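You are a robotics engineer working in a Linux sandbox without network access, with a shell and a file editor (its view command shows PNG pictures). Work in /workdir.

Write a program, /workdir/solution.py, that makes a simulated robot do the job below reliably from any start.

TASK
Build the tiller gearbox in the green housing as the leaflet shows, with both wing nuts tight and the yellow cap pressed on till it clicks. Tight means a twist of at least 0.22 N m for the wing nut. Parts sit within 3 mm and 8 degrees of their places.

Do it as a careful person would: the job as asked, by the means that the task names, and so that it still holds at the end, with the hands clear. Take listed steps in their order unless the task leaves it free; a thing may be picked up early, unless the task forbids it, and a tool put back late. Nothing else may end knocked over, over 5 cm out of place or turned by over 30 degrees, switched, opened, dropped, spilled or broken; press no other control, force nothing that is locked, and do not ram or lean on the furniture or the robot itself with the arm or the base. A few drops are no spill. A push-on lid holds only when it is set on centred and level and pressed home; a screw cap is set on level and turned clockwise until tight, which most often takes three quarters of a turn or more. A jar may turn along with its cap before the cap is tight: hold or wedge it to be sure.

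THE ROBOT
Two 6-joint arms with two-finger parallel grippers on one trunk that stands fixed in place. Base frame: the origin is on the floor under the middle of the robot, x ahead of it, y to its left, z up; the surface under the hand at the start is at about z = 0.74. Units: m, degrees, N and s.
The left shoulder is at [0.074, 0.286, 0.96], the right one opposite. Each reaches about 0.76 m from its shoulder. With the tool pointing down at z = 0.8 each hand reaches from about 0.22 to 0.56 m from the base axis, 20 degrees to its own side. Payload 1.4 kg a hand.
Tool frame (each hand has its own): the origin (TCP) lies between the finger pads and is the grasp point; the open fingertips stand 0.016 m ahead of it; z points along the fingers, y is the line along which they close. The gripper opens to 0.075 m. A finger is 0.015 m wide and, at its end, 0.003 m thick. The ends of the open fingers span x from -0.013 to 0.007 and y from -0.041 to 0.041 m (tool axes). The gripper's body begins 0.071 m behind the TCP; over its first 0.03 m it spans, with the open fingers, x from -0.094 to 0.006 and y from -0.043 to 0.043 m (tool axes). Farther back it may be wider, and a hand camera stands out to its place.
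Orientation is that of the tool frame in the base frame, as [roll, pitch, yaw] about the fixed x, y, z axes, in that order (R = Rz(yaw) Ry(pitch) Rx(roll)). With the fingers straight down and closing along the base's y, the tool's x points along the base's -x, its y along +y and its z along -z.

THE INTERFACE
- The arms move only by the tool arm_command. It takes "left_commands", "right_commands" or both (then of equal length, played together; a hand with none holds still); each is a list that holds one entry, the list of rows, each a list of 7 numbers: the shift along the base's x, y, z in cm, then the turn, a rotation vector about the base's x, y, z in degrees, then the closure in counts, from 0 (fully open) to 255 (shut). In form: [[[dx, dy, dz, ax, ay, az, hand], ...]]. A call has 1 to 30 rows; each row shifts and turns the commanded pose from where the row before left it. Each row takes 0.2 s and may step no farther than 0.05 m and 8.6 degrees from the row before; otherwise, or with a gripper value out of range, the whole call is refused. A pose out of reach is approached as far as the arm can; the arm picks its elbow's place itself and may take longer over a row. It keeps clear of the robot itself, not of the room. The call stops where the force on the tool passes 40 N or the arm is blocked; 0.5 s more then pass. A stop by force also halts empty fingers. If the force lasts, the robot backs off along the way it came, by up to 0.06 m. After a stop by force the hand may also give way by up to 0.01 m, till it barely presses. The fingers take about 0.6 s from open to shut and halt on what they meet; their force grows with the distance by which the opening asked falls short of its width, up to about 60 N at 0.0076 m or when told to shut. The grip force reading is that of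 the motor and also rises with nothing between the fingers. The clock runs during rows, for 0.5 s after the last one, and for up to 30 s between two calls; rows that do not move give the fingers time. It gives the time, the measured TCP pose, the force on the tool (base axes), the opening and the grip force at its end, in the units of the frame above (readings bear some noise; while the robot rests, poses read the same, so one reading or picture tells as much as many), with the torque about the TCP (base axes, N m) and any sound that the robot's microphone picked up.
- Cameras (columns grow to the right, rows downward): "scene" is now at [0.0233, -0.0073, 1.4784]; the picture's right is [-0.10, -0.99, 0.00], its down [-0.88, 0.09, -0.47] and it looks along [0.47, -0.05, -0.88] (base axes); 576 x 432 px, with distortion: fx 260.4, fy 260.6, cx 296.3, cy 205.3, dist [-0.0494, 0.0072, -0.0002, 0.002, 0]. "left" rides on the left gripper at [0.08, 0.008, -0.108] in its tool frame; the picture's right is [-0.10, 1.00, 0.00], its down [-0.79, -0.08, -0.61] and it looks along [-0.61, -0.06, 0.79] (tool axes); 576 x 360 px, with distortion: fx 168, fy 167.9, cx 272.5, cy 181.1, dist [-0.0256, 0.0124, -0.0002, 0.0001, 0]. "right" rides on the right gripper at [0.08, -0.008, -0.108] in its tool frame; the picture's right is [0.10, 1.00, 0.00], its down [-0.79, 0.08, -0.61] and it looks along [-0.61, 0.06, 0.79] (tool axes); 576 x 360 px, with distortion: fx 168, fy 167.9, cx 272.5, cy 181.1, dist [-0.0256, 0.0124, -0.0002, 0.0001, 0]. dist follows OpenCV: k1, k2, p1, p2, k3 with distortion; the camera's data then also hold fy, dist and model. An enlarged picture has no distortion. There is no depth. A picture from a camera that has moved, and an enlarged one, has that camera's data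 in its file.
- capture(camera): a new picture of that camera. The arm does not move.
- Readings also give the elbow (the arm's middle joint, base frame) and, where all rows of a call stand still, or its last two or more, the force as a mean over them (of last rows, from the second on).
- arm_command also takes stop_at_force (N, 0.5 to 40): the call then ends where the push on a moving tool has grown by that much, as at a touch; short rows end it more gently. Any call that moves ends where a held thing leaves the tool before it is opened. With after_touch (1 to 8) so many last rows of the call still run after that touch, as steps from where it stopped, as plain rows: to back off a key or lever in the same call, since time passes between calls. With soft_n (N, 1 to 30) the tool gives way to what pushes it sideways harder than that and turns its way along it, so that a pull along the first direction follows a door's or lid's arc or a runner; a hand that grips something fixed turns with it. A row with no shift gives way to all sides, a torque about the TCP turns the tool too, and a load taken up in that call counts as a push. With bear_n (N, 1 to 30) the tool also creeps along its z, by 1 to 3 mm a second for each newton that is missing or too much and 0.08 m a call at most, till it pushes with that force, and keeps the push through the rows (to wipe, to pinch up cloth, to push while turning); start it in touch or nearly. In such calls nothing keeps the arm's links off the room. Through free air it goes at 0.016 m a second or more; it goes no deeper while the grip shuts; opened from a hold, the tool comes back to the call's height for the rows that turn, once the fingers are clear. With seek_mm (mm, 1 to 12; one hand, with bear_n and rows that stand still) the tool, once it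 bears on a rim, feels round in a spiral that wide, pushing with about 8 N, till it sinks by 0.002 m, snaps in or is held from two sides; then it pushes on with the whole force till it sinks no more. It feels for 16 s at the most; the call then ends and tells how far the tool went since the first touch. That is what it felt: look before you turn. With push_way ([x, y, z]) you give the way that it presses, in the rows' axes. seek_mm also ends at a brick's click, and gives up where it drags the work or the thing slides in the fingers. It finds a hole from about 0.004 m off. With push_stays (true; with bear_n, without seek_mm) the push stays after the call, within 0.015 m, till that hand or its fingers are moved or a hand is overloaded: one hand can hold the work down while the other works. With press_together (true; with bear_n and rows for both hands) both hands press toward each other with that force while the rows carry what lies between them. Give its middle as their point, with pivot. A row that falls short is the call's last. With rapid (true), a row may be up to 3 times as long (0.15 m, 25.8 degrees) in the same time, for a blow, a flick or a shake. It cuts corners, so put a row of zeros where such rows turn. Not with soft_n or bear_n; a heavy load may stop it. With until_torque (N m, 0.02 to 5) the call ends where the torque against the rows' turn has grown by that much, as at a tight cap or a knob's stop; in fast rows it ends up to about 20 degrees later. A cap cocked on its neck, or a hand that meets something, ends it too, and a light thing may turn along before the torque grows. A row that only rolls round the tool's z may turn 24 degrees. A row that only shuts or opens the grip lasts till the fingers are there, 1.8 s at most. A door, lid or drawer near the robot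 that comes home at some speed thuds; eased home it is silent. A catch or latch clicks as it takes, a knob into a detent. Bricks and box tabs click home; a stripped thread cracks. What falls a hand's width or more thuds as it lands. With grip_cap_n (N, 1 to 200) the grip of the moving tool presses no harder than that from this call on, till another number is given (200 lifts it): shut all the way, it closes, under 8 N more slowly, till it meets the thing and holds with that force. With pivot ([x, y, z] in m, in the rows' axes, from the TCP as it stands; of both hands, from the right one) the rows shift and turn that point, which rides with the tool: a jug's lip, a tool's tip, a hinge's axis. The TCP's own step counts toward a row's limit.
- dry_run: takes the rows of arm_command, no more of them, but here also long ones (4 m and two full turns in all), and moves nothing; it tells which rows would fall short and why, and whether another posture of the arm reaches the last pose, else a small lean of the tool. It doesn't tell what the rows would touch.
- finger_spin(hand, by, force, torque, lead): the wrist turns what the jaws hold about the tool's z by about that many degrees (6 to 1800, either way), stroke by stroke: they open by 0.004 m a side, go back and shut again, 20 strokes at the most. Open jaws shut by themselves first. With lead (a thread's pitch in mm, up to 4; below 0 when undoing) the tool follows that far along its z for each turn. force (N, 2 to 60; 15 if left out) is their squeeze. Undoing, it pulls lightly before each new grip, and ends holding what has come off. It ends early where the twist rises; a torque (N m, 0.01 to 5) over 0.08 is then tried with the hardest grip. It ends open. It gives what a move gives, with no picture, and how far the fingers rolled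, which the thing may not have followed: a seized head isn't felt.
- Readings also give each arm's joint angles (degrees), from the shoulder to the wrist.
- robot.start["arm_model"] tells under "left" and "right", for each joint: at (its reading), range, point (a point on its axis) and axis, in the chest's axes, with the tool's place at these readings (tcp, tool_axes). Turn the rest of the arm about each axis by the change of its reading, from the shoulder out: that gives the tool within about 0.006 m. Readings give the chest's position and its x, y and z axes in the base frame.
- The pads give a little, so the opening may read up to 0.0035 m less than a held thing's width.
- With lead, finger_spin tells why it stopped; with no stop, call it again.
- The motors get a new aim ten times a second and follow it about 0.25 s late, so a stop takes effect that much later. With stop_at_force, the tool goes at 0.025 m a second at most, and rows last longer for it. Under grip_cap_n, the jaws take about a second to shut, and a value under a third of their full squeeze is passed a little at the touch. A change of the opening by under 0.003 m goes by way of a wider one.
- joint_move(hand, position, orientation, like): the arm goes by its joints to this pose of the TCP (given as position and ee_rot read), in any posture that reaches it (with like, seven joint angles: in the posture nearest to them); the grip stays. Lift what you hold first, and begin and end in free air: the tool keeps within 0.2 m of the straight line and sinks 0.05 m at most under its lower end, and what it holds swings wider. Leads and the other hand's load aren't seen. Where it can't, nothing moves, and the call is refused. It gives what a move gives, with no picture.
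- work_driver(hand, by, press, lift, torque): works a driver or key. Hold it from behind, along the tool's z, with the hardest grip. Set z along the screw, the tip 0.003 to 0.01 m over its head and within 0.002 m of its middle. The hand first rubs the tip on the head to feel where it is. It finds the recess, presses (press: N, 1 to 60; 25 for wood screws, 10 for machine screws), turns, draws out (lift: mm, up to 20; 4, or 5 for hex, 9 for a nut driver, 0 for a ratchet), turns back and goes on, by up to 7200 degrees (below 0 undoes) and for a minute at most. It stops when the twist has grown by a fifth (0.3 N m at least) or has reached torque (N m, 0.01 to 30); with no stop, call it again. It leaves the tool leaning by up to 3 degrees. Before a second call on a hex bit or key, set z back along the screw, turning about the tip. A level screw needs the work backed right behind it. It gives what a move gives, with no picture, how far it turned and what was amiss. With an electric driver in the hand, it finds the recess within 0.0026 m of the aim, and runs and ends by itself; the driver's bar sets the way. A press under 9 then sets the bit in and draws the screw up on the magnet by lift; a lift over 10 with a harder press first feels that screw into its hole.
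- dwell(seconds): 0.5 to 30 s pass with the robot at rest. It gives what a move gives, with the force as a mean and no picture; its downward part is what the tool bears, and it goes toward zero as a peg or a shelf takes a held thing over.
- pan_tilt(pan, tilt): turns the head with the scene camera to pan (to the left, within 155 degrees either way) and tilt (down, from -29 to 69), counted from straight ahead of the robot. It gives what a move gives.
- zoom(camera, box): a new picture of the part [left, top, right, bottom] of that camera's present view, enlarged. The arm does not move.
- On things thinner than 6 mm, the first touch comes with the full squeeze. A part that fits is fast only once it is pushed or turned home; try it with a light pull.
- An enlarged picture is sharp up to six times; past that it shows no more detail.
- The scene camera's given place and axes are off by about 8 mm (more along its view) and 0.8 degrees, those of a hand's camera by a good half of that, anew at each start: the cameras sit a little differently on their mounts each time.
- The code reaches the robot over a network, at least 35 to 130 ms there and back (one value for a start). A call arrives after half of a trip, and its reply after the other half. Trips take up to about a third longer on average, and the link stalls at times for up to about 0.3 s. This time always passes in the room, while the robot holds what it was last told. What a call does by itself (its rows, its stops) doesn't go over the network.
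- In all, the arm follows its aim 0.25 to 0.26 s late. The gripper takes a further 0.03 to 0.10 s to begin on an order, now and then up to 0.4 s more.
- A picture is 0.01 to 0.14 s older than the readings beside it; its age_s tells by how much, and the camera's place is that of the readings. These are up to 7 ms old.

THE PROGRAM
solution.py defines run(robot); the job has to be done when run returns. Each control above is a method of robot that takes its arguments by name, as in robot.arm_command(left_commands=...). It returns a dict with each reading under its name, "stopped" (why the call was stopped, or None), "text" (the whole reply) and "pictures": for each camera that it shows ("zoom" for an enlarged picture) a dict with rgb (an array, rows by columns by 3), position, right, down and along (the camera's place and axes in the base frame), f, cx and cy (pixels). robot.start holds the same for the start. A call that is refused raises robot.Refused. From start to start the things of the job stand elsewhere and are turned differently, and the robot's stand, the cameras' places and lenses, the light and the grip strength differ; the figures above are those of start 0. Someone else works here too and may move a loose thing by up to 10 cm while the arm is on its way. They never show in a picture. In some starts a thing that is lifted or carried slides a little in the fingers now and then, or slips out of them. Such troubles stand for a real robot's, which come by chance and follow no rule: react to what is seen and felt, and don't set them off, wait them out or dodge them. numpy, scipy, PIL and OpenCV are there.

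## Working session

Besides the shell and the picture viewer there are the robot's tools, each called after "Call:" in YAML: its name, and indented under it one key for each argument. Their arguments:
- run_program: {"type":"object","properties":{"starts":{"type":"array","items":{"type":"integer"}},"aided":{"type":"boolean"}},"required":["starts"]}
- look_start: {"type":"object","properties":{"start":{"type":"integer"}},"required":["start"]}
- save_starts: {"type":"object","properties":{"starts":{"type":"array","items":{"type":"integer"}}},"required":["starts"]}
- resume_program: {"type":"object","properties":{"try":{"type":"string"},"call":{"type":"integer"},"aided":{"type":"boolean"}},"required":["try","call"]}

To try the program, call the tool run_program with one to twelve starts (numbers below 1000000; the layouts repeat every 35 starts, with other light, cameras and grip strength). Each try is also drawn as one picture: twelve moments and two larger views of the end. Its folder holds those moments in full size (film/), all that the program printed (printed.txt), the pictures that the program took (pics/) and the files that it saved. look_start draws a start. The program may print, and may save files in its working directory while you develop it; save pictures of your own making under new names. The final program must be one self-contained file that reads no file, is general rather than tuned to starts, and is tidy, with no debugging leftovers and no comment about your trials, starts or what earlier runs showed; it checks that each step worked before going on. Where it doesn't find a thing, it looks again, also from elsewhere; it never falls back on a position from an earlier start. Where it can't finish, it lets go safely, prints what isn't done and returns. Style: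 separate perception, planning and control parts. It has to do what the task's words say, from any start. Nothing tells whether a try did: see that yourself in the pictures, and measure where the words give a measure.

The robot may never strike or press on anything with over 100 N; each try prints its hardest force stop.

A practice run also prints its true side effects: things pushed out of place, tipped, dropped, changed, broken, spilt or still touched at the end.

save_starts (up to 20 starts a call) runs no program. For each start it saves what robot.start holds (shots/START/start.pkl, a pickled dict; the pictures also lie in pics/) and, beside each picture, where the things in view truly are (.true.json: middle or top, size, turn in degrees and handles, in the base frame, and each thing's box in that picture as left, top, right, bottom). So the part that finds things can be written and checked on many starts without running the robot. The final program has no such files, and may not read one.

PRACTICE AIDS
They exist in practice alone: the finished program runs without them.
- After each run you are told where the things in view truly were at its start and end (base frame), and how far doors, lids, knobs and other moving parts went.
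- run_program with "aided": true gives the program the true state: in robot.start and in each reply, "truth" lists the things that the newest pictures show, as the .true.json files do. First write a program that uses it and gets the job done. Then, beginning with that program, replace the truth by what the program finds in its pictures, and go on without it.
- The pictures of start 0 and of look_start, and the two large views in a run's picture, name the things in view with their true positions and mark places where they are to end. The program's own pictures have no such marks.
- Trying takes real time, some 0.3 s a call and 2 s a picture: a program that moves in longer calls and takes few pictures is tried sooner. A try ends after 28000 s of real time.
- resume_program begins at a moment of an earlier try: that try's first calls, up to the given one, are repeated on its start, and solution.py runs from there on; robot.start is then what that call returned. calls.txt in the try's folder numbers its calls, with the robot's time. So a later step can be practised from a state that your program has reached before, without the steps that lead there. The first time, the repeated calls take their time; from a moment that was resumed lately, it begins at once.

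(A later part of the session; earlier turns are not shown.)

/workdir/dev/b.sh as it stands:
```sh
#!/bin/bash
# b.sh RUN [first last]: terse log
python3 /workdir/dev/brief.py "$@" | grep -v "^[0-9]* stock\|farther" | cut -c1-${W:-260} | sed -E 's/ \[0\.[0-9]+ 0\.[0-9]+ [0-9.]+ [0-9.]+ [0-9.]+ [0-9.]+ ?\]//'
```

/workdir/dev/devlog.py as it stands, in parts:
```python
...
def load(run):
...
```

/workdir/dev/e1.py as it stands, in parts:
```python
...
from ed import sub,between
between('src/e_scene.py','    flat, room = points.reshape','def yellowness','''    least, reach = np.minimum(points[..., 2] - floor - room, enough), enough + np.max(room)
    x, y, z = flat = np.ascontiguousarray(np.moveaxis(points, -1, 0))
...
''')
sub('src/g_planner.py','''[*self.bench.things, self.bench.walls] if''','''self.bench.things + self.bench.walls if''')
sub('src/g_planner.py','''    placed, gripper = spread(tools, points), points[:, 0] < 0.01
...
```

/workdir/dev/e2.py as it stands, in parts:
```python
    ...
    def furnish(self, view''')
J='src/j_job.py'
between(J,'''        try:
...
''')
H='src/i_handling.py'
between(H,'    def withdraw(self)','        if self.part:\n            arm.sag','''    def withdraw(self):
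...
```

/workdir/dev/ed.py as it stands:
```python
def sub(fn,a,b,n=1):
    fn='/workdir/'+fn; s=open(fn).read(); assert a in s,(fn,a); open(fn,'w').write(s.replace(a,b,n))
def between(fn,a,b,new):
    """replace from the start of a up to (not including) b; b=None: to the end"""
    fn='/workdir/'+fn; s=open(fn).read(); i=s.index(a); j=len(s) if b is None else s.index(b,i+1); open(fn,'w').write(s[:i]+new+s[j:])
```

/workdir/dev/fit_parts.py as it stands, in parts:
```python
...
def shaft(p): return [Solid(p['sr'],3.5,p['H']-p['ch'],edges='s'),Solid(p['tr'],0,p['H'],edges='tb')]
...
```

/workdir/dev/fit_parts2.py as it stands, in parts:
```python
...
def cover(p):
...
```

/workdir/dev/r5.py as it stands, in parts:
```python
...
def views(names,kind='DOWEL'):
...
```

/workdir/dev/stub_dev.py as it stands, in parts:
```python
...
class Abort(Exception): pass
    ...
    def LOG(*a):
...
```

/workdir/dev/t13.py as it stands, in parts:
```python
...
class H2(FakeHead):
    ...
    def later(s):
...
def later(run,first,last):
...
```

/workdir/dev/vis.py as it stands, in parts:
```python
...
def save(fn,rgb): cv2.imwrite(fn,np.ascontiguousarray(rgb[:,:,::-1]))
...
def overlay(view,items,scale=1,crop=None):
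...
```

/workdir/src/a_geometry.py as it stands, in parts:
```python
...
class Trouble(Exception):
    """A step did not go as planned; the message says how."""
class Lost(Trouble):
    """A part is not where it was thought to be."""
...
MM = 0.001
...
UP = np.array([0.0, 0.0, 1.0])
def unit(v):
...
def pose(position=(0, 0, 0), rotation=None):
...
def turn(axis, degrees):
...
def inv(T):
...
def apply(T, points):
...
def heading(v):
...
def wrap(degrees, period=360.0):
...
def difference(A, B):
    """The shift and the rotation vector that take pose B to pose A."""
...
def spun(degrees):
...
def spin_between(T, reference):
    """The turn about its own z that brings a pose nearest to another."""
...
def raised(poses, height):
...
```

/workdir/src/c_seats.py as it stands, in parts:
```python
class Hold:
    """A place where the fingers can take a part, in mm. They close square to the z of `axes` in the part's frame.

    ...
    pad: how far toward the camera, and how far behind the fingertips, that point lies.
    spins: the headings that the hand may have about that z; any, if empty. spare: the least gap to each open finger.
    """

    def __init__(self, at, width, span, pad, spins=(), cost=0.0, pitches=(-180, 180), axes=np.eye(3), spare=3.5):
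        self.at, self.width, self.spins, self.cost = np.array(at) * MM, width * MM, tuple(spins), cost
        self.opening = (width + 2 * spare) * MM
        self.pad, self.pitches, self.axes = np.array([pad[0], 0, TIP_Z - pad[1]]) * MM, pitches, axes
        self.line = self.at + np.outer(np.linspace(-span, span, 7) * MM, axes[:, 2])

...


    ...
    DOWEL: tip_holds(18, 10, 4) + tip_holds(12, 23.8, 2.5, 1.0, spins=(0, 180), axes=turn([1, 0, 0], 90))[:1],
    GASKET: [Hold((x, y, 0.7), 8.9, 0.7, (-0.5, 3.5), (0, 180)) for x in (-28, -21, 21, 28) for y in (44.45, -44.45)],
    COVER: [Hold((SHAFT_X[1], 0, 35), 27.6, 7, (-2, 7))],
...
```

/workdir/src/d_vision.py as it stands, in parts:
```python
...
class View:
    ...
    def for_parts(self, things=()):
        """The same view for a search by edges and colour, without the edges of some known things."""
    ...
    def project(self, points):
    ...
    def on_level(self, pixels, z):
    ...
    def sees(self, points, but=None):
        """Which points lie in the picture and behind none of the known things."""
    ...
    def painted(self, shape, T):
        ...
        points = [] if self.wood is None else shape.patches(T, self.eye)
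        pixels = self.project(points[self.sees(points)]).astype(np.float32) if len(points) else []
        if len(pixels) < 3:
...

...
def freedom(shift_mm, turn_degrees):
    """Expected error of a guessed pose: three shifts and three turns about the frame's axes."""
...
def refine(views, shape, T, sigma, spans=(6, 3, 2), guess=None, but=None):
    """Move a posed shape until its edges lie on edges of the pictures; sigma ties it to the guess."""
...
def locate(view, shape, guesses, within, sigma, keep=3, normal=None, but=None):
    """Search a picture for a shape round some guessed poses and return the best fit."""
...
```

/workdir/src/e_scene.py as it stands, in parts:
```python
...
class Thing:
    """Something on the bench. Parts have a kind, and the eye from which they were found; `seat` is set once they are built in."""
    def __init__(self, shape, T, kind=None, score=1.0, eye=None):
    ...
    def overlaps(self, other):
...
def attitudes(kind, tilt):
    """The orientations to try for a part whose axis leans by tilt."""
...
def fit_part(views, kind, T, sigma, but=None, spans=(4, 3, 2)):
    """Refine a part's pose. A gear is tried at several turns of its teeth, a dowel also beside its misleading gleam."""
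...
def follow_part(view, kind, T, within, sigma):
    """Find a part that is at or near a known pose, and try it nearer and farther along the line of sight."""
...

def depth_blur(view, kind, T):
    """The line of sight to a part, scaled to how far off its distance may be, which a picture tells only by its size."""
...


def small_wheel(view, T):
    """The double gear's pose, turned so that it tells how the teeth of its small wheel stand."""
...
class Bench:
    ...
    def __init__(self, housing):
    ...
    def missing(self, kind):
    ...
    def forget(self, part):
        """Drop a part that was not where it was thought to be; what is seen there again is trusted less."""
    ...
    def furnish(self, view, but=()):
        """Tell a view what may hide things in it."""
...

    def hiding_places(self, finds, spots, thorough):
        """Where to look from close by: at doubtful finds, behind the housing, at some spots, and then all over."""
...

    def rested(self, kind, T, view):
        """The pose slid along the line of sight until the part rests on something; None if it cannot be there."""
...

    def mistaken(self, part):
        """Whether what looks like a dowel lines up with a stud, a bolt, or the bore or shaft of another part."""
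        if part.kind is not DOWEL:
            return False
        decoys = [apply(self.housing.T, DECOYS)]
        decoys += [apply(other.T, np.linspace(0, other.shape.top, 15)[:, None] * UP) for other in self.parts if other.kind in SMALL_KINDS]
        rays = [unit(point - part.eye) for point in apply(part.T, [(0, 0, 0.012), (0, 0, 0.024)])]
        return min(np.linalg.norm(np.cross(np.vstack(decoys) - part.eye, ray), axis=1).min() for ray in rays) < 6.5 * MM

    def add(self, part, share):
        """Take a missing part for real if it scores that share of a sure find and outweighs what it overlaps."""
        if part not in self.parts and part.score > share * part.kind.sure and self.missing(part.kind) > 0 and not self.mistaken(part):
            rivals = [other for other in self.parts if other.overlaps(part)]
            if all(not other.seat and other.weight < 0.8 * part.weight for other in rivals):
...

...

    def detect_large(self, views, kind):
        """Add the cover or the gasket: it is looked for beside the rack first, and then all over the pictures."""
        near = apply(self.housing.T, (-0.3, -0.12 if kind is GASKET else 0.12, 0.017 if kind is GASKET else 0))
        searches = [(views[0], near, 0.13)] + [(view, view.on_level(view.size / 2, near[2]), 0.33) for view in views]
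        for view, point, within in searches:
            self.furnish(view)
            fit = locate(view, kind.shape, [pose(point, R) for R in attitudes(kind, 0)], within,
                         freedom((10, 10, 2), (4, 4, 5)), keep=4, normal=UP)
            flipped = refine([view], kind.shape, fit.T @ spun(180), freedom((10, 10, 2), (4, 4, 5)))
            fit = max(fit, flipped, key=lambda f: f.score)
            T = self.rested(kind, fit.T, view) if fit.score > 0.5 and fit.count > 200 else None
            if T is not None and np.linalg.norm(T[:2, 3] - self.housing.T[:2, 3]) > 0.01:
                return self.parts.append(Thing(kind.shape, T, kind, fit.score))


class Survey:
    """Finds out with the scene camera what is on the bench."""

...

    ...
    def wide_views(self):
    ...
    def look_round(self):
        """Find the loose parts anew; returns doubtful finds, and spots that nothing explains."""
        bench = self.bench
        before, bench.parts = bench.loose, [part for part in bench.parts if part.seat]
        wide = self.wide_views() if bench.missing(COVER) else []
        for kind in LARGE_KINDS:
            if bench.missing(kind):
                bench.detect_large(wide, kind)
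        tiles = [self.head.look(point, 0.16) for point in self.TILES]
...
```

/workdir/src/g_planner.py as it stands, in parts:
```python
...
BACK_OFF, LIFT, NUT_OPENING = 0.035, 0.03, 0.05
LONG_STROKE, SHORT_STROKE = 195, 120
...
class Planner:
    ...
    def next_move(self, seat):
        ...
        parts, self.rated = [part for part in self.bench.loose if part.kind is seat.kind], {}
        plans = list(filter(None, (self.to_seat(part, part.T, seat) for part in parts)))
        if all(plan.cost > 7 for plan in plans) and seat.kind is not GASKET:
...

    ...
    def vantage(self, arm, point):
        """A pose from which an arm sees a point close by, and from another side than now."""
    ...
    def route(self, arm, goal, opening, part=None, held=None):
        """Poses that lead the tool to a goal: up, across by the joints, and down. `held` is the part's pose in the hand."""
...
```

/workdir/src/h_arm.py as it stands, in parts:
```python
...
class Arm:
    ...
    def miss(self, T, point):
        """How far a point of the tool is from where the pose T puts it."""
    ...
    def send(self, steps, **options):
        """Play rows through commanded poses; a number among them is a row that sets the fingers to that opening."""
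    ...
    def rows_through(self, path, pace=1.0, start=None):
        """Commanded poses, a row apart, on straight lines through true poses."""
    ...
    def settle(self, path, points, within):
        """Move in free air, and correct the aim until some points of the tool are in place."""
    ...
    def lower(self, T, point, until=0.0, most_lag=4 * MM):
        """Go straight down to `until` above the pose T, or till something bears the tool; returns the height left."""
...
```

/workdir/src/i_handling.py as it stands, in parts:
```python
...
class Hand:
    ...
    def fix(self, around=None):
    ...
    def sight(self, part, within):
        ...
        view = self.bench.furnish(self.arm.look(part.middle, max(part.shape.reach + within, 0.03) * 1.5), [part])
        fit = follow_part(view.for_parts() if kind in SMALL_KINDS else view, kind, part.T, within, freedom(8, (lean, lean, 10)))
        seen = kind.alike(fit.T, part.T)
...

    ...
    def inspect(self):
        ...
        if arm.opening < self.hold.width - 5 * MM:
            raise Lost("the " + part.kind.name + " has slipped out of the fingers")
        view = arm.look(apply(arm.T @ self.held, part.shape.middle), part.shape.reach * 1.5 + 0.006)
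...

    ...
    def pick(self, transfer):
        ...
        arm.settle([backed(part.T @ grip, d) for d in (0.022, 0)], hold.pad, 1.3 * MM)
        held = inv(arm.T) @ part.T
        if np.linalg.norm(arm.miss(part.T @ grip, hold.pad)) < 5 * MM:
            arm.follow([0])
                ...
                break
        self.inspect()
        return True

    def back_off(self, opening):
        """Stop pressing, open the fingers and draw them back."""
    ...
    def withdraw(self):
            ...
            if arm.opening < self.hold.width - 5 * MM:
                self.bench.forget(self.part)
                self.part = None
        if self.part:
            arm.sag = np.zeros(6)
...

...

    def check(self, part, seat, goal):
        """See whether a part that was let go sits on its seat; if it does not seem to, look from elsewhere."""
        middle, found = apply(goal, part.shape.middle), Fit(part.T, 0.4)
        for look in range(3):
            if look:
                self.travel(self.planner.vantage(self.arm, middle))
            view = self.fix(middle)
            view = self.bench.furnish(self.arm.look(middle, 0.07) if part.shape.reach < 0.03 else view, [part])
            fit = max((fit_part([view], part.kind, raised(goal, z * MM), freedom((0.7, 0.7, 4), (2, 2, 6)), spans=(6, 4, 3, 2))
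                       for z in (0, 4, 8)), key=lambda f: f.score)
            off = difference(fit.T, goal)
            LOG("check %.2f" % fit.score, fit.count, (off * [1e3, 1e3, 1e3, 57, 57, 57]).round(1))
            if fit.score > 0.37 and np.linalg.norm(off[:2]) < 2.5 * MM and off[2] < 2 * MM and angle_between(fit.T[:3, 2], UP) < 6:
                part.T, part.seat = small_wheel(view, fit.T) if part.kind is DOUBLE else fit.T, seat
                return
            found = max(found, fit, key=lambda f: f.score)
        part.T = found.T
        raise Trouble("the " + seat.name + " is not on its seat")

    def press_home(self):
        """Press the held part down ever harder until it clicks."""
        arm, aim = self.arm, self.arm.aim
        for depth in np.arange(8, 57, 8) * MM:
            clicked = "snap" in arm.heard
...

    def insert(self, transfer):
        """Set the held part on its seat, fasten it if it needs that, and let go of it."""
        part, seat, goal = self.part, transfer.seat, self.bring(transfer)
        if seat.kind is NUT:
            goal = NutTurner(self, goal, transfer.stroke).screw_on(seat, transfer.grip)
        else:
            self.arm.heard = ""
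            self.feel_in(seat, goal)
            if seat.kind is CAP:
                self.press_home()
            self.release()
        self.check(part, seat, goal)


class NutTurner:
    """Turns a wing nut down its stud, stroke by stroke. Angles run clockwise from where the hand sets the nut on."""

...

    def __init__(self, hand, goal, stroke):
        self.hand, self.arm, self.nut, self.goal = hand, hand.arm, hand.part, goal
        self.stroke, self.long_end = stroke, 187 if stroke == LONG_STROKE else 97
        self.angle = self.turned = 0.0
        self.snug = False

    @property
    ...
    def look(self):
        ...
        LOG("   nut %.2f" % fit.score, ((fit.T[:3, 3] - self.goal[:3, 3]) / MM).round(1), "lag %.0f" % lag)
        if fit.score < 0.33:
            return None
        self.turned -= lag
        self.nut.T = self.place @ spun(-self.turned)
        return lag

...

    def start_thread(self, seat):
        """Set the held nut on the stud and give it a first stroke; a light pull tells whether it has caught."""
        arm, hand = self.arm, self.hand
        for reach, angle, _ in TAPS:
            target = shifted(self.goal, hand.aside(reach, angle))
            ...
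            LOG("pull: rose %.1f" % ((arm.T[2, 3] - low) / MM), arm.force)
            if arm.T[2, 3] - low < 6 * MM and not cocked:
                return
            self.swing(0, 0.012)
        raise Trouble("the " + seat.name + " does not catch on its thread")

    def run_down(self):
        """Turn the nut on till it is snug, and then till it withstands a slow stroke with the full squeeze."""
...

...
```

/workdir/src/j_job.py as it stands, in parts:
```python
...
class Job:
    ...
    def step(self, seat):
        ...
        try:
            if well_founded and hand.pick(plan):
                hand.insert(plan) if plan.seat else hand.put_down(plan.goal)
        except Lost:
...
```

View /workdir/view/a.png

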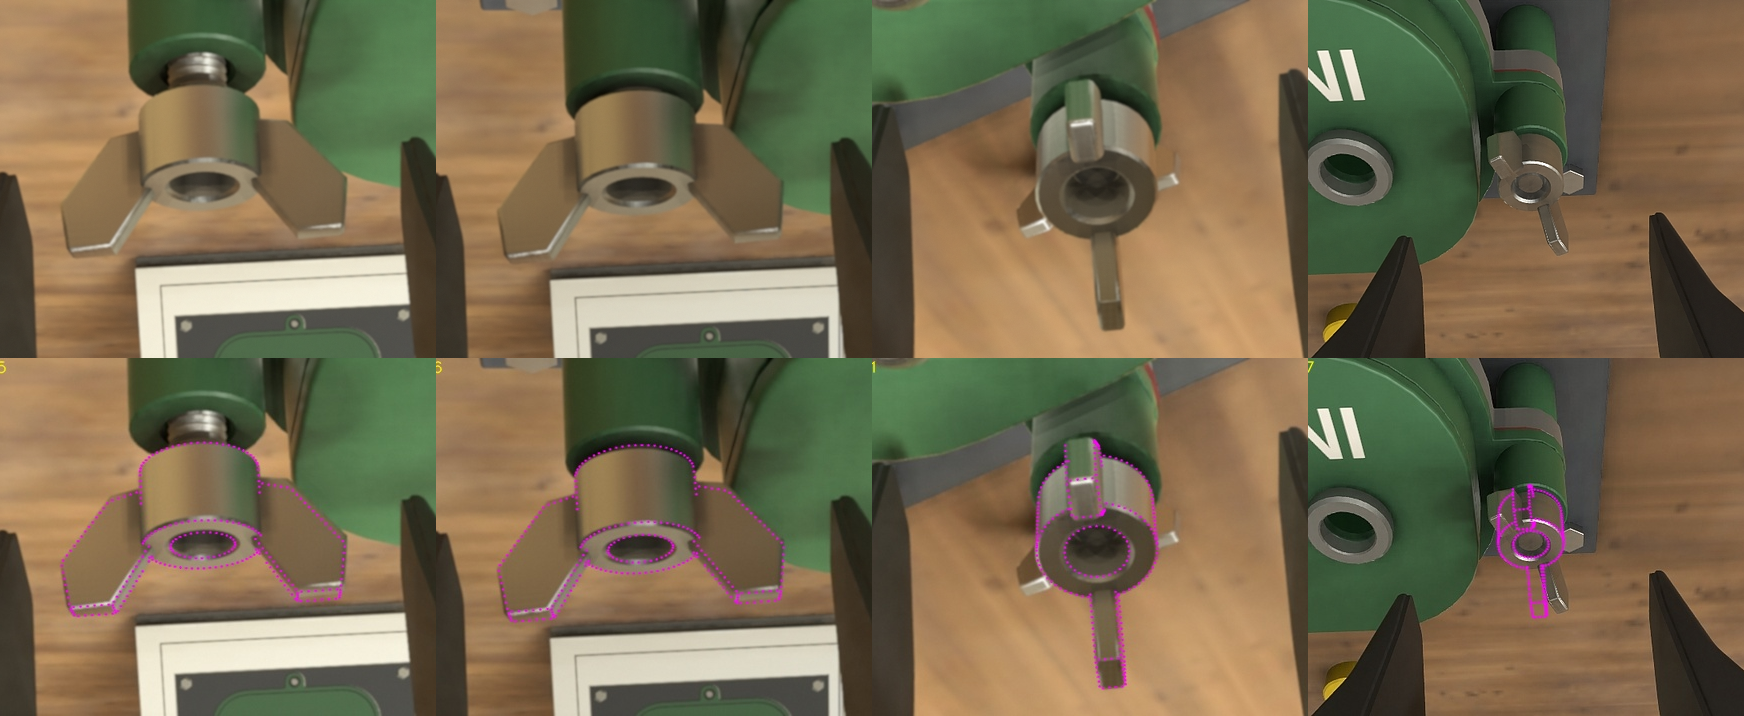

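```bash
cd /workdir; python3 - <<'EOF'
import sys; sys.path.insert(0,'dev')
from ed import *
# ---- scene
between('src/e_scene.py','    def mistaken(self, part):','    def add(self','''    def mistaken(self, part):
        """Whether a find is a known part seen once more, or a dowel that is a stud, a bolt, or another part's bore or shaft."""
        def aside(points, through):
            return np.linalg.norm(np.cross(np.vstack(points) - part.eye, unit(through - part.eye)), axis=1).min()

        twins = [other.middle for other in self.parts if other.kind is part.kind and not other.overlaps(part)]
        if twins and aside(twins, part.middle) < 0.75 * part.shape.reach:
            return True
        decoys = [apply(self.housing.T, DECOYS)]
        decoys += [apply(other.T, np.linspace(0, other.shape.top, 15)[:, None] * UP) for other in self.parts if other.kind in SMALL_KINDS]
        return part.kind is DOWEL and min(aside(decoys, apply(part.T, z * UP)) for z in (0.012, 0.024)) < 6.5 * MM

''')
between('src/e_scene.py','    def detect_large(self','class Survey','''    def detect_large(self, views, kind):
        """Add the cover or the gasket: it is looked for beside the rack first, and then all over the pictures."""
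        near = apply(self.housing.T, (-0.3, -0.12 if kind is GASKET else 0.12, 0.017 if kind is GASKET else 0))
        searches = [(views[0], near, 0.13)] + [(view, view.on_level(view.size / 2, near[2]), 0.33) for view in views]
        for view, point, within in searches:
            view = self.furnish(view).for_parts()
            fit = find_large(view, kind, point, within)
            T = self.rested(kind, fit.T, view) if fit.score > 0.45 and fit.count > 150 else None
            if T is not None:
                return self.parts.append(Thing(kind.shape, T, kind, fit.score, view.eye))


''')
sub('src/e_scene.py','''def depth_blur(''','''def find_large(view, kind, point, within):
    """Search a picture for the cover or the gasket round a point: level at first, and slanted if that fits badly."""
    sigma = freedom((10, 10, 2), (4, 4, 5))
    fit = locate(view, kind.shape, [pose(point, R) for R in attitudes(kind, 0)], within, sigma, keep=4, normal=UP)
    fit = max(fit, refine([view], kind.shape, fit.T @ spun(180), sigma), key=lambda f: f.score)
    for _ in range(2):
        if 0.12 < fit.score < 0.62:
            slants = [turn(turn(UP, way)[0], tilt) for way in range(0, 360, 45) for tilt in (7, 14, 24)]
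            guesses = [pose(fit.T[:3, 3], R @ turn(UP, heading(fit.T[:3, 0]) + spin))
                       for R in slants for half in range(0, kind.period, 180) for spin in half + np.array([-5, 0, 5])]
            fit = max(fit, locate(view, kind.shape, guesses, 0.025, freedom(10, 8), keep=6, normal=UP), key=lambda f: f.score)
    return fit


def depth_blur(''')
sub('src/e_scene.py','''    def hiding_places(''','''    def on_housing(self, part):
        return bool((np.abs(apply(inv(self.housing.T), part.middle)[:2]) < (STUD_X * MM + 0.012, 0.07)).all())

    def hiding_places(''')
sub('src/e_scene.py','''        before, bench.parts = bench.loose, [part for part in bench.parts if part.seat]
''','''        before, bench.parts = bench.loose, [part for part in bench.parts if part.seat or bench.on_housing(part)]
''')
sub('src/e_scene.py','''        """Find the loose parts anew; returns doubtful finds, and spots that nothing explains."""''','''        """Find anew the parts that are not on the housing; returns doubtful finds, and spots that nothing explains."""''')
sub('src/e_scene.py','''            if bench.missing(kind):
                bench.detect_large''','''            if wide and bench.missing(kind):
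                bench.detect_large''')
# ---- holds
sub('src/c_seats.py','''    GASKET: [Hold((x, y, 0.7), 8.9, 0.7, (-0.5, 3.5), (0, 180)) for x in (-28, -21, 21, 28) for y in (44.45, -44.45)],''',
'''    GASKET: [Hold((x, y, 0.7), 8.9, 0.7, (-0.5, behind), (0, 180), cost) for behind, cost, places in
             ((3.5, 0, (-28, -21, 21, 28)), (3.5, 2, (-40, 40)), (0.4, 3, (-40, -21, 21, 40))) for x in places for y in (44.45, -44.45)],''')
# ---- planner
sub('src/g_planner.py','''        plans = list(filter(None, (self.to_seat''','''        parts = list(filter(self.bench.on_housing, parts)) or parts
        plans = list(filter(None, (self.to_seat''')
# ---- handling
sub('src/i_handling.py','''follow_part(view.for_parts() if kind in SMALL_KINDS else view, kind''','''follow_part(view.for_parts(), kind''')
sub('src/i_handling.py','''raise Lost("the " + part.kind.name + " has slipped out of the fingers")''','''raise Trouble("the " + part.kind.name + " has slipped out of the fingers")''')
sub('src/i_handling.py','''        held = inv(arm.T) @ part.T
        if np.linalg''','''        if part.kind is GASKET and hold.cost == 3:
            arm.lower(part.T @ grip, hold.pad, -5 * MM, 2.5 * MM)
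        held = inv(arm.T) @ part.T
        if np.linalg''')
sub('src/i_handling.py','''                break
        self.inspect()
        return True
''','''                break
        if arm.miss(up, hold.pad)[2] > 0.7 * LIFT:
            self.part = None
            self.back_off(opening)
            raise Lost("the " + part.kind.name + " is stuck")
        self.inspect()
        return True
''')
sub('src/i_handling.py','''                self.bench.forget(self.part)
                self.part = None
''','''                self.bench.parts.remove(self.part)
                self.part = None
''')
between('src/i_handling.py','    def check(self','    def press_home','''    def check(self, part, seat, goal):
        """See whether a part that was let go sits on its seat; if that is not plain, look from elsewhere and take the best look."""
        def sits(fit, least, slack):
            off = difference(fit.T, goal) / slack
            return fit.score > least and np.linalg.norm(off[:2]) < 2.5 * MM and off[2] < 2.2 * MM and np.linalg.norm(off[3:5]) < 0.1

        middle, looks = apply(goal, part.shape.middle), []
        while len(looks) < 3 and not any(sits(fit, 0.37, 1) for fit, _ in looks):
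            if looks:
                self.travel(self.planner.vantage(self.arm, middle))
            view = self.fix(middle)
            view = self.bench.furnish(self.arm.look(middle, 0.07) if part.shape.reach < 0.03 else view, [part])
            view = view if part.shape.colour == "steel" else view.for_parts()
            fits = [fit_part([view], part.kind, raised(goal, z * MM), freedom((0.7, 0.7, 4), (2, 2, 6)), spans=(6, 4, 3, 2)) for z in (0, 4, 8)]
            looks.append((max(fits, key=lambda fit: fit.score), view))
            LOG("check %.2f" % looks[-1][0].score, looks[-1][0].count, (difference(looks[-1][0].T, goal) * [1e3, 1e3, 1e3, 57, 57, 57]).round(1))
        fit, view = max(looks, key=lambda look: look[0].score + sits(look[0], 0.37, 1))
        part.T = fit.T if fit.score > 0.3 else part.T
        if not sits(fit, 0.3, 1.35):
            raise Trouble("the " + seat.name + " is not on its seat")
        part.T, part.seat = small_wheel(view, fit.T) if part.kind is DOUBLE else fit.T, seat

''')
between('src/i_handling.py','    def insert(self','class NutTurner','''    def insert(self, transfer):
        """Set the held part on its seat, press it home if it needs that, and let go of it."""
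        part, seat, goal = self.part, transfer.seat, self.bring(transfer)
        self.arm.heard = ""
        self.feel_in(seat, goal)
        if seat.kind is CAP:
            self.press_home()
        self.release()
        self.check(part, seat, goal)


''')
sub('src/i_handling.py','''    def __init__(self, hand, goal, stroke):
        self.hand, self.arm, self.nut, self.goal = hand, hand.arm, hand.part, goal
        self.stroke, self.long_end = stroke, 187 if stroke == LONG_STROKE else 97
        self.angle = self.turned = 0.0
        self.snug = False
''','''    def __init__(self, hand, transfer):
        self.hand, self.arm, self.transfer = hand, hand.arm, transfer
        self.nut, self.goal, self.long_end = transfer.part, transfer.goal, 187 if transfer.stroke == LONG_STROKE else 97
        self.angle = self.turned = self.height = 0.0
''')
sub('src/i_handling.py','''        if fit.score < 0.33:
            return None
        self.turned -= lag
''','''        if fit.score < 0.27:
            return None
        self.turned, self.height = self.turned - lag, fit.T[2, 3] - self.goal[2, 3]
''')
sub('src/i_handling.py','''    def start_thread(self, seat):
        """Set the held nut on the stud and give it a first stroke; a light pull tells whether it has caught."""
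        arm, hand = self.arm, self.hand
''','''    def start_thread(self):
        """Set the held nut on the stud and give it a first stroke; a light pull tells whether it has caught."""
        arm, hand, seat = self.arm, self.hand, self.transfer.seat
        self.goal = hand.bring(self.transfer)
''')
sub('src/i_handling.py','''            if arm.T[2, 3] - low < 6 * MM and not cocked:
                return
''','''            if arm.T[2, 3] - low < 6 * MM and not cocked:
                self.nut.T, hand.part = self.place @ spun(-self.turned), None
                hand.held = inv(self.transfer.grip) @ spun(spin_between(inv(self.transfer.grip), hand.held))
                return
''')
between('src/i_handling.py','    def run_down(self):',None,'''    def come_back(self):
        """Bring the open hand to a nut that is on its stud already."""
        hand, sunk = self.hand, self.REST - np.clip(self.nut.T[2, 3] - self.goal[2, 3], 0, self.REST)
        hand.held, self.turned = inv(self.transfer.grip), 180 * round(2 * sunk / self.LEAD) + spin_between(self.nut.T, self.goal)
        hand.travel(self.tool(0, BACK_OFF), NUT_OPENING)
        hand.fix()
        self.arm.settle([self.tool(0, rise) for rise in (0.025, MM)], hand.held[:3, 3], 1.5 * MM)

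    def run_down(self):
        """Turn the nut on till it is snug, and then till it withstands a slow stroke with the full squeeze."""
        self.regrip()
        snug = False
        for _ in range(50):
            if not snug:
                by_hub = abs(wrap(self.angle - self.hub_angle, 180)) < 45
                snug = self.twist(self.long_end, 0) if by_hub else self.twist(97, 0.033)
                snug |= self.regrip() > 25
                continue
            stopped = self.twist(min(self.angle + 70, self.transfer.stroke), 0, 4)
            gripped = self.arm.opening > 0.012
            snug = gripped and stopped or self.regrip() > 20
            if gripped and snug:
                return
        raise Trouble("the wing nut does not go tight")

    def screw_on(self):
        """Fetch the nut, unless it is on its stud already, turn it tight, and see that it is down on the cover."""
        hand, off = self.hand, difference(self.nut.T, self.goal)
        if np.linalg.norm(off[:2]) < 7 * MM and self.nut.tilt < 12:
            self.come_back()
        elif hand.pick(self.transfer):
            self.start_thread()
        else:
            return
        self.run_down()
        hand.back_off(NUT_OPENING)
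        height = self.height
        self.look()
        if min(height, self.height) > 3.5 * MM:
            raise Trouble("the wing nut binds before it is down")
        self.nut.seat = self.transfer.seat
''')
sub('src/j_job.py','''            if well_founded and hand.pick(plan):
''','''            if well_founded and plan.seat and seat.kind is NUT:
                NutTurner(hand, plan).screw_on()
            elif well_founded and hand.pick(plan):
''')
EOF
grep -n "def spin_between" -A8 src/a_geometry.py; grep -n "def difference" -A6 src/a_geometry.py; grep -n "def wrap" -A3 src/a_geometry.py
cat > dev/t13b.py <<'EOF'
from t13 import *
s=later('032_start19',46,64); b=s.bench; t0=time.time(); wide=s.wide_views()
for kind in LARGE_KINDS: b.detect_large(wide,kind); print(time.time()-t0)
for p in b.parts: print(p.kind.name,p.score,p.middle,p.tilt)
view=b.furnish(wide[0]).for_parts()
for kind in LARGE_KINDS:
    f=refine([view],kind.shape,raised(b.housing.T,RIM_Z*MM),freedom(5,5),(6,4,3,2),but=b.housing.T); print('on housing',kind.name,f.score,f.count)
save('/workdir/view/a.png',overlay(b.furnish(wide[0]),[(p.shape,p.T) for p in b.parts],2))
EOF
rm -f view/*; python3 dev/t13b.py
```

```text
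119:def spin_between(T, reference):
120-    """The turn about its own z that brings a pose nearest to another."""
121-    R = T[:3, :3].T @ reference[:3, :3]
122-    return np.degrees(np.arctan2(R[1, 0] - R[0, 1], R[0, 0] + R[1, 1]))
123-
124-
125-def backed(tools, distance):
126-    """Tool poses drawn back along the fingers."""
127-    return tools @ pose((0, 0, -distance))
96:def difference(A, B):
97-    """The shift and the rotation vector that take pose B to pose A."""
98-    return np.r_[A[:3, 3] - B[:3, 3], rotvec(A[:3, :3] @ B[:3, :3].T)]
99-
100-
101-def stepped(T, step):
102-    return pose(T[:3, 3] + step[:3], rot(step[3:]) @ T[:3, :3])
92:def wrap(degrees, period=360.0):
93-    return (degrees + period / 2) % period - period / 2
94-
95-
3.637237071990967
9.206539154052734
gasket 0.7368082259020566 [0.285 0.315 0.752] 9.914137864583635
cover 0.6843364024452563 [0.441 0.3   0.762] 0.5438379797952997
on housing gasket 0.8375256876518611 526
on housing cover 0.30235514 871
```

```bash
cd /workdir; python3 - <<'EOF'
import sys; sys.path.insert(0,'dev')
from ed import *
sub('src/d_vision.py','''pixels = self.project(points[self.sees(points)]).astype(np.float32) if len(points) else []''','''pixels = self.project(points[self.sees(points + 3 * MM * unit(self.eye - T[:3, 3]))]).astype(np.float32) if len(points) else []''')
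sub('src/i_handling.py','if part.kind is GASKET and hold.cost == 3:','if hold.scrapes:')
sub('src/c_seats.py','''        self.opening = (width + 2 * spare) * MM
''','''        self.opening, self.scrapes = (width + 2 * spare) * MM, pad[1] < 1
''')
sub('src/c_seats.py','''the least gap to each open finger.
''','''the least gap to each open finger.
    scrapes: the hold is so shallow that the fingertips have to close along the table.
''')
EOF
python3 dev/t13b.py; cat dev/t3.py; cat dev/truthbench.py | head -50
```

```text
4.446163892745972
10.117297172546387
gasket 0.7368082259020566 [0.285 0.315 0.752] 9.914137864583635
cover 0.6843364024452563 [0.441 0.3   0.762] 0.5438379797952997
on housing gasket 0.12562886 526
on housing cover 0.3009569 871
import harness as h, time, pickle, json
from harness import g
globals().update({k:v for k,v in g.items() if not k.startswith('__')})
import truthbench
import sys,vis,os
class FakeRobot: pass
def bench_for(s):
    r=FakeRobot(); r.start=pickle.load(open(f'/workdir/shots/{s}/start.pkl','rb'))
    arms=[Arm(r,x) for x in ('left','right')]
    truth=json.load(open(f'/workdir/shots/{s}/pics/000_scene.true.json'))['things']
    fn=f'/workdir/shots/{s}/housing.npy'
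    if not os.path.exists(fn):
        p=dict(r.start['pictures']['scene']); Km=np.array([[p['f'],0,p['cx']],[0,p['f'],p['cy']],[0,0,1]])
        rgb=cv2.undistort(p['rgb'],Km,np.array(p['dist'])); p['rgb']=cv2.resize(rgb,None,fx=2,fy=2,interpolation=cv2.INTER_CUBIC); p['f']*=2; p['cx']=p['cx']*2+0.5; p['cy']=p['cy']*2+0.5
        v=View(p); fit=locate(v,HOUSING,[pose((0.43,0.03,TABLE_Z),turn(UP,a-90)) for a in (-4,0,4)],0.2,freedom((10,10,0.1),(0.1,0.1,2)),normal=UP)
        off=np.median([v.on_level((np.array(t['box'][:2])+t['box'][2:])+0.5-1,t['centre'][2])-t['centre'] for t in truth if 'box' in t and t['name'] in ('flanged bush','wing nut','dowel pin','yellow blanking cap')],axis=0)
        print('housing',fit.score,fit.T[:3,3],off); np.save(fn,pose(np.r_[fit.T[:2,3]-off[:2],TABLE_Z],turn(UP,-90)))
    H=np.load(fn); b=Bench(H)
    b.fixed+=[Thing(BOARD,H@pose((0.2855,-0.015,0))),Thing(RACK,H@pose((-0.3005,-0.119,0))),Thing(ROBOT,pose((0,0,TABLE_Z))),Thing(LEAFLET,H@pose((0,0.22,0))@pose(rotation=turn([1,0,0],62))@pose((0,0.148,0)))]
    b.parts=[p for p in (truthbench.part_from_truth(g,t) for t in truth) if p]
    return b,arms
def test(s,seats=SEATS):
    b,arms=bench_for(s); pl=Planner(b,arms); o=[]; t0=time.time()
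    for seat in SEATS:
        for _ in range(4):
            mine=[p for p in b.loose if p.kind is seat.kind]
            if not mine: break
            if seat not in seats: p=max(mine,key=lambda p:p.middle[0]); p.T,p.seat=b.housing.T@seat.T,seat; break
            t1=time.time()
            try: t=pl.next_move(seat)
            except Trouble as e: o.append(f'NONE-{seat.name}'); break
            part=t.part; lean=lambda T:np.degrees(np.arccos(-(T@t.grip)[2,2]))
            o.append(f'{part.kind.name[:3]}:{t.arm.side[0]}{t.cost:.1f}/{lean(part.T):.0f}/{lean(t.goal):.0f}'+(f's{t.stroke}h{t.hold.width*1e3:.0f}' if t.stroke else '')+('' if t.seat else f'->{t.goal[:2,3].round(2)}t{angle_between(t.goal[:3,2],UP):.0f}({time.time()-t1:.0f}s)'))
            if t.seat: part.T,part.seat=b.housing.T@seat.T,seat; break
            part.T=come_to_rest(part.kind,t.goal)
    print(s,b.housing.T[:2,3],f'{time.time()-t0:.0f}s',*o,flush=True)
if __name__=='__main__':
  for s in map(int,sys.argv[1:]): test(s)
"""Bench from saved truth (development only)."""
import json,glob,pickle,numpy as np
NAMES={'flanged bush':'bush','dowel pin':'dowel','red housing gasket':'gasket','gear cover':'cover','yellow blanking cap':'cap'}
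def part_from_truth(g,t,offset=0):
    kinds={k.name:k for k in g['HOLDS']}; k=kinds.get(NAMES.get(t['name'],t['name']))
    if k is None: return None
    R=g['turn'](g['UP'],t['yaw'])@g['turn']([0,1,0],t.get('tilt') or 0)
    return g['Thing'](k.shape,g['pose'](np.array(t['centre'])+offset-R@k.shape.middle,R),k)
```

```bash
cd /workdir; bash dev/b.sh 032_start19 | head -40 | cut -c1-170; python3 - <<'EOF'
import sys; sys.path.insert(0,'dev')
from vis import *
L=load('runs/032_start19')
for e in L:
    if 36<=e[0]<=46 and e[1]=='arm_command':
        r=e[3]; side='left' if 'left_commands' in e[2] else 'right'
        print(e[0],len(e[2][side+'_commands'][0]),r['t'],r[side+'_position'],r[side+'_gripper_width'],r['stopped'],r.get('heard'))
EOF
```

```text
13 housing [0.367 0.026 0.74] -90.3 leaflet 0.76 [0.066 0.3 0.131] 3
32 fix 0.80 1107 [8 -5.5 1.5 -1.3 -1.7 4.4]
34 fix 0.83 884 [2 -0.9 1.8 -0.4 0 0]
36 fix 0.81 828 [3.6 1.3 -0.8 0.2 -0.4 0.3]
38 scanned [0.437 0.095 0.75] []
38 107s PLAN gasket left cost 1.0 gasket [0.249 0.326 0.758] lean 0 
40 find gasket 0.80 423 [-3.9 -1.7 0 -0.2 0.3 0.1] ~[0.8 0.5 1.1]
42 gripped 7.8 of 8.9
44 held gasket 0.78 285 [-2.3 0 -0.1 -0.3 -0.1 0.1]
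45 HEARD None stopped in row 8 (left hand): the held thing left the tool; the commanded pose is now the 
45 TROUBLE gasket the arm was stopped: stopped in row 8 (left hand): the held thing left the tool; the commanded pose is now the measured one
64 TROUBLE gasket no hand can take a gasket to its place
81 TROUBLE gasket no hand can take a gasket to its place
98 TROUBLE gasket no hand can take a gasket to its place
98 Traceback (most recent call last):
37 29 70.3 [0.456, 0.141, 0.9142] 0.0751 None None
39 12 77.2 [0.3008, 0.3109, 0.8054] 0.027 None None
41 12 80.4 [0.2953, 0.3109, 0.7695] 0.027 None None
42 1 81.4 [0.2957, 0.3112, 0.7696] 0.0078 None None
43 4 82.7 [0.2948, 0.3108, 0.7987] 0.0078 None None
45 30 85.2 [0.3033, 0.2884, 0.8629] 0.0 stopped in row 8 (left hand): the held thing left the tool; the commanded pose is now the measured one None
46 1 86.0 [0.3032, 0.288, 0.8628] 0.0 None None
```

```bash
cd /workdir; cat > dev/drop.py <<'EOF'
# dev only: opens the fingers part-way through a carry, to practise recovery. DROPS = {seat index: [fractions]}
_bring=Hand.bring
def bring(self,transfer):
    fr=DROPS.get(transfer.seat.name)
    if not fr: return _bring(self,transfer)
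    f=fr.pop(0); arm=self.arm; seat=transfer.seat; goal=transfer.goal
    if not seat.spins: goal=goal@spun(spin_between(goal,goal@transfer.grip@self.held))
    path=self.planner.route(arm,raised(goal,seat.travel+0.011)@inv(self.held),arm.opening,self.part,self.held)
    rows=arm.rows_through(path); n=max(1,int(f*len(rows)))
    arm.send(rows[:n]); LOG('DROP',seat.name,(arm.T@self.held)[:3,3])
    arm.send([self.hold.width+0.02]); arm.send([arm.aim]*2)
    raise Trouble('test drop')
Hand.bring=bring
EOF
cat > dev/opt.json <<'EOF'
{"skip":[0,1,2,3,4,5,6,7],"troubles":10,"minutes":40,"code":"DROPS={'gasket':[0.45],'cover':[0.3],'left wing nut':[0.4],'cap':[0.5]}\nexec(open('/workdir/dev/drop.py').read())"}
EOF
```

```text
(no output)
```

Call:
run_program:
  starts: [7]

```text
start 7: the program ran to its end; ended at 2037 s after 568 calls; force stops 0; side effects: none; picture: runs/033_start7/film.png
truly, at the start (base frame, m): flanged bush middle [0.292, -0.237, 0.76], turned -51.0 degrees; flanged bush middle [0.22, 0.008, 0.751], turned -19.0 degrees; flanged bush middle [0.203, -0.325, 0.751], turned 126.0 degrees; input pinion middle [0.376, -0.22, 0.789], turned 152.0 degrees; double gear middle [0.339, -0.399, 0.781], turned -168.0 degrees; output gear middle [0.569, -0.399, 0.784], turned 129.0 degrees; dowel pin middle [0.503, -0.083, 0.752], turned -67.0 degrees; dowel pin middle [0.463, -0.113, 0.752], turned -102.0 degrees; red housing gasket middle [0.25, 0.28, 0.758], turned -90.0 degrees; gear cover middle [0.466, 0.341, 0.761], turned 17.0 degrees; wing nut middle [0.515, 0.059, 0.749], turned -68.0 degrees; wing nut middle [0.196, -0.045, 0.749], turned 12.0 degrees; yellow blanking cap middle [0.531, -0.013, 0.745], turned -23.0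 degrees
truly, at the end (base frame, m): flanged bush middle [0.292, -0.237, 0.76], turned -51.0 degrees; flanged bush middle [0.22, 0.008, 0.751], turned -19.0 degrees; flanged bush middle [0.203, -0.325, 0.751], turned 126.0 degrees; input pinion middle [0.376, -0.22, 0.789], turned 152.0 degrees; double gear middle [0.339, -0.399, 0.781], turned -168.0 degrees; output gear middle [0.569, -0.399, 0.784], turned 129.0 degrees; dowel pin middle [0.503, -0.083, 0.752], turned -67.0 degrees; dowel pin middle [0.463, -0.113, 0.752], turned -102.0 degrees; red housing gasket middle [0.37, -0.019, 0.785], turned 90.0 degrees; gear cover middle [0.369, -0.019, 0.807], turned -90.0 degrees; wing nut middle [0.558, 0.107, 0.747], turned 48.0 degrees; wing nut middle [0.37, 0.076, 0.818], turned -136.0 degrees; yellow blanking cap middle [0.531, -0.013, 0.745], turned -23.0 degrees; gearbox leaflet middle [0.698, 0.013, 0.873], turned -97.0 degrees; oil seals carton middle [0.76, 0.43, 0.775], turned -85.0 degrees
At the gasket: test drop.
At the cover: test drop.
At the left wing nut: test drop.
At the left wing nut: the fingers missed the wing nut.
At the left wing nut: the wing nut is not where it was seen.
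At the left wing nut: the wing nut is not where it was seen.
At the right wing nut: no hand can take a wing nut to its place.
           ~~~~~~~~^^^^^^^^^
  File "/workdir/src/j_job.py", line 85, in fill
    self.take_stock(thorough=troubles > 1)
    ~~~~~~~~~~~~~~~^^^^^^^^^^^^^^^^^^^^^^^
  File "/workdir/src/j_job.py", line 43, in take_stock
    LOG("scanned", point, [kind.name for kind in SMALL_KINDS if bench.missing(kind)])
    ~~~^^^^^^^^^^^^^^^^^^^^^^^^^^^^^^^^^^^^^^^^^^^^^^^^^^^^^^^^^^^^^^^^^^^^^^^^^^^^^^
  File "solution.py", line 15, in LOG
    if time.time()-t0>OPT.get('minutes',35)*60: raise Abort('too long')
                                                ^^^^^^^^^^^^^^^^^^^^^^^
<run_path>.Abort: too long
```

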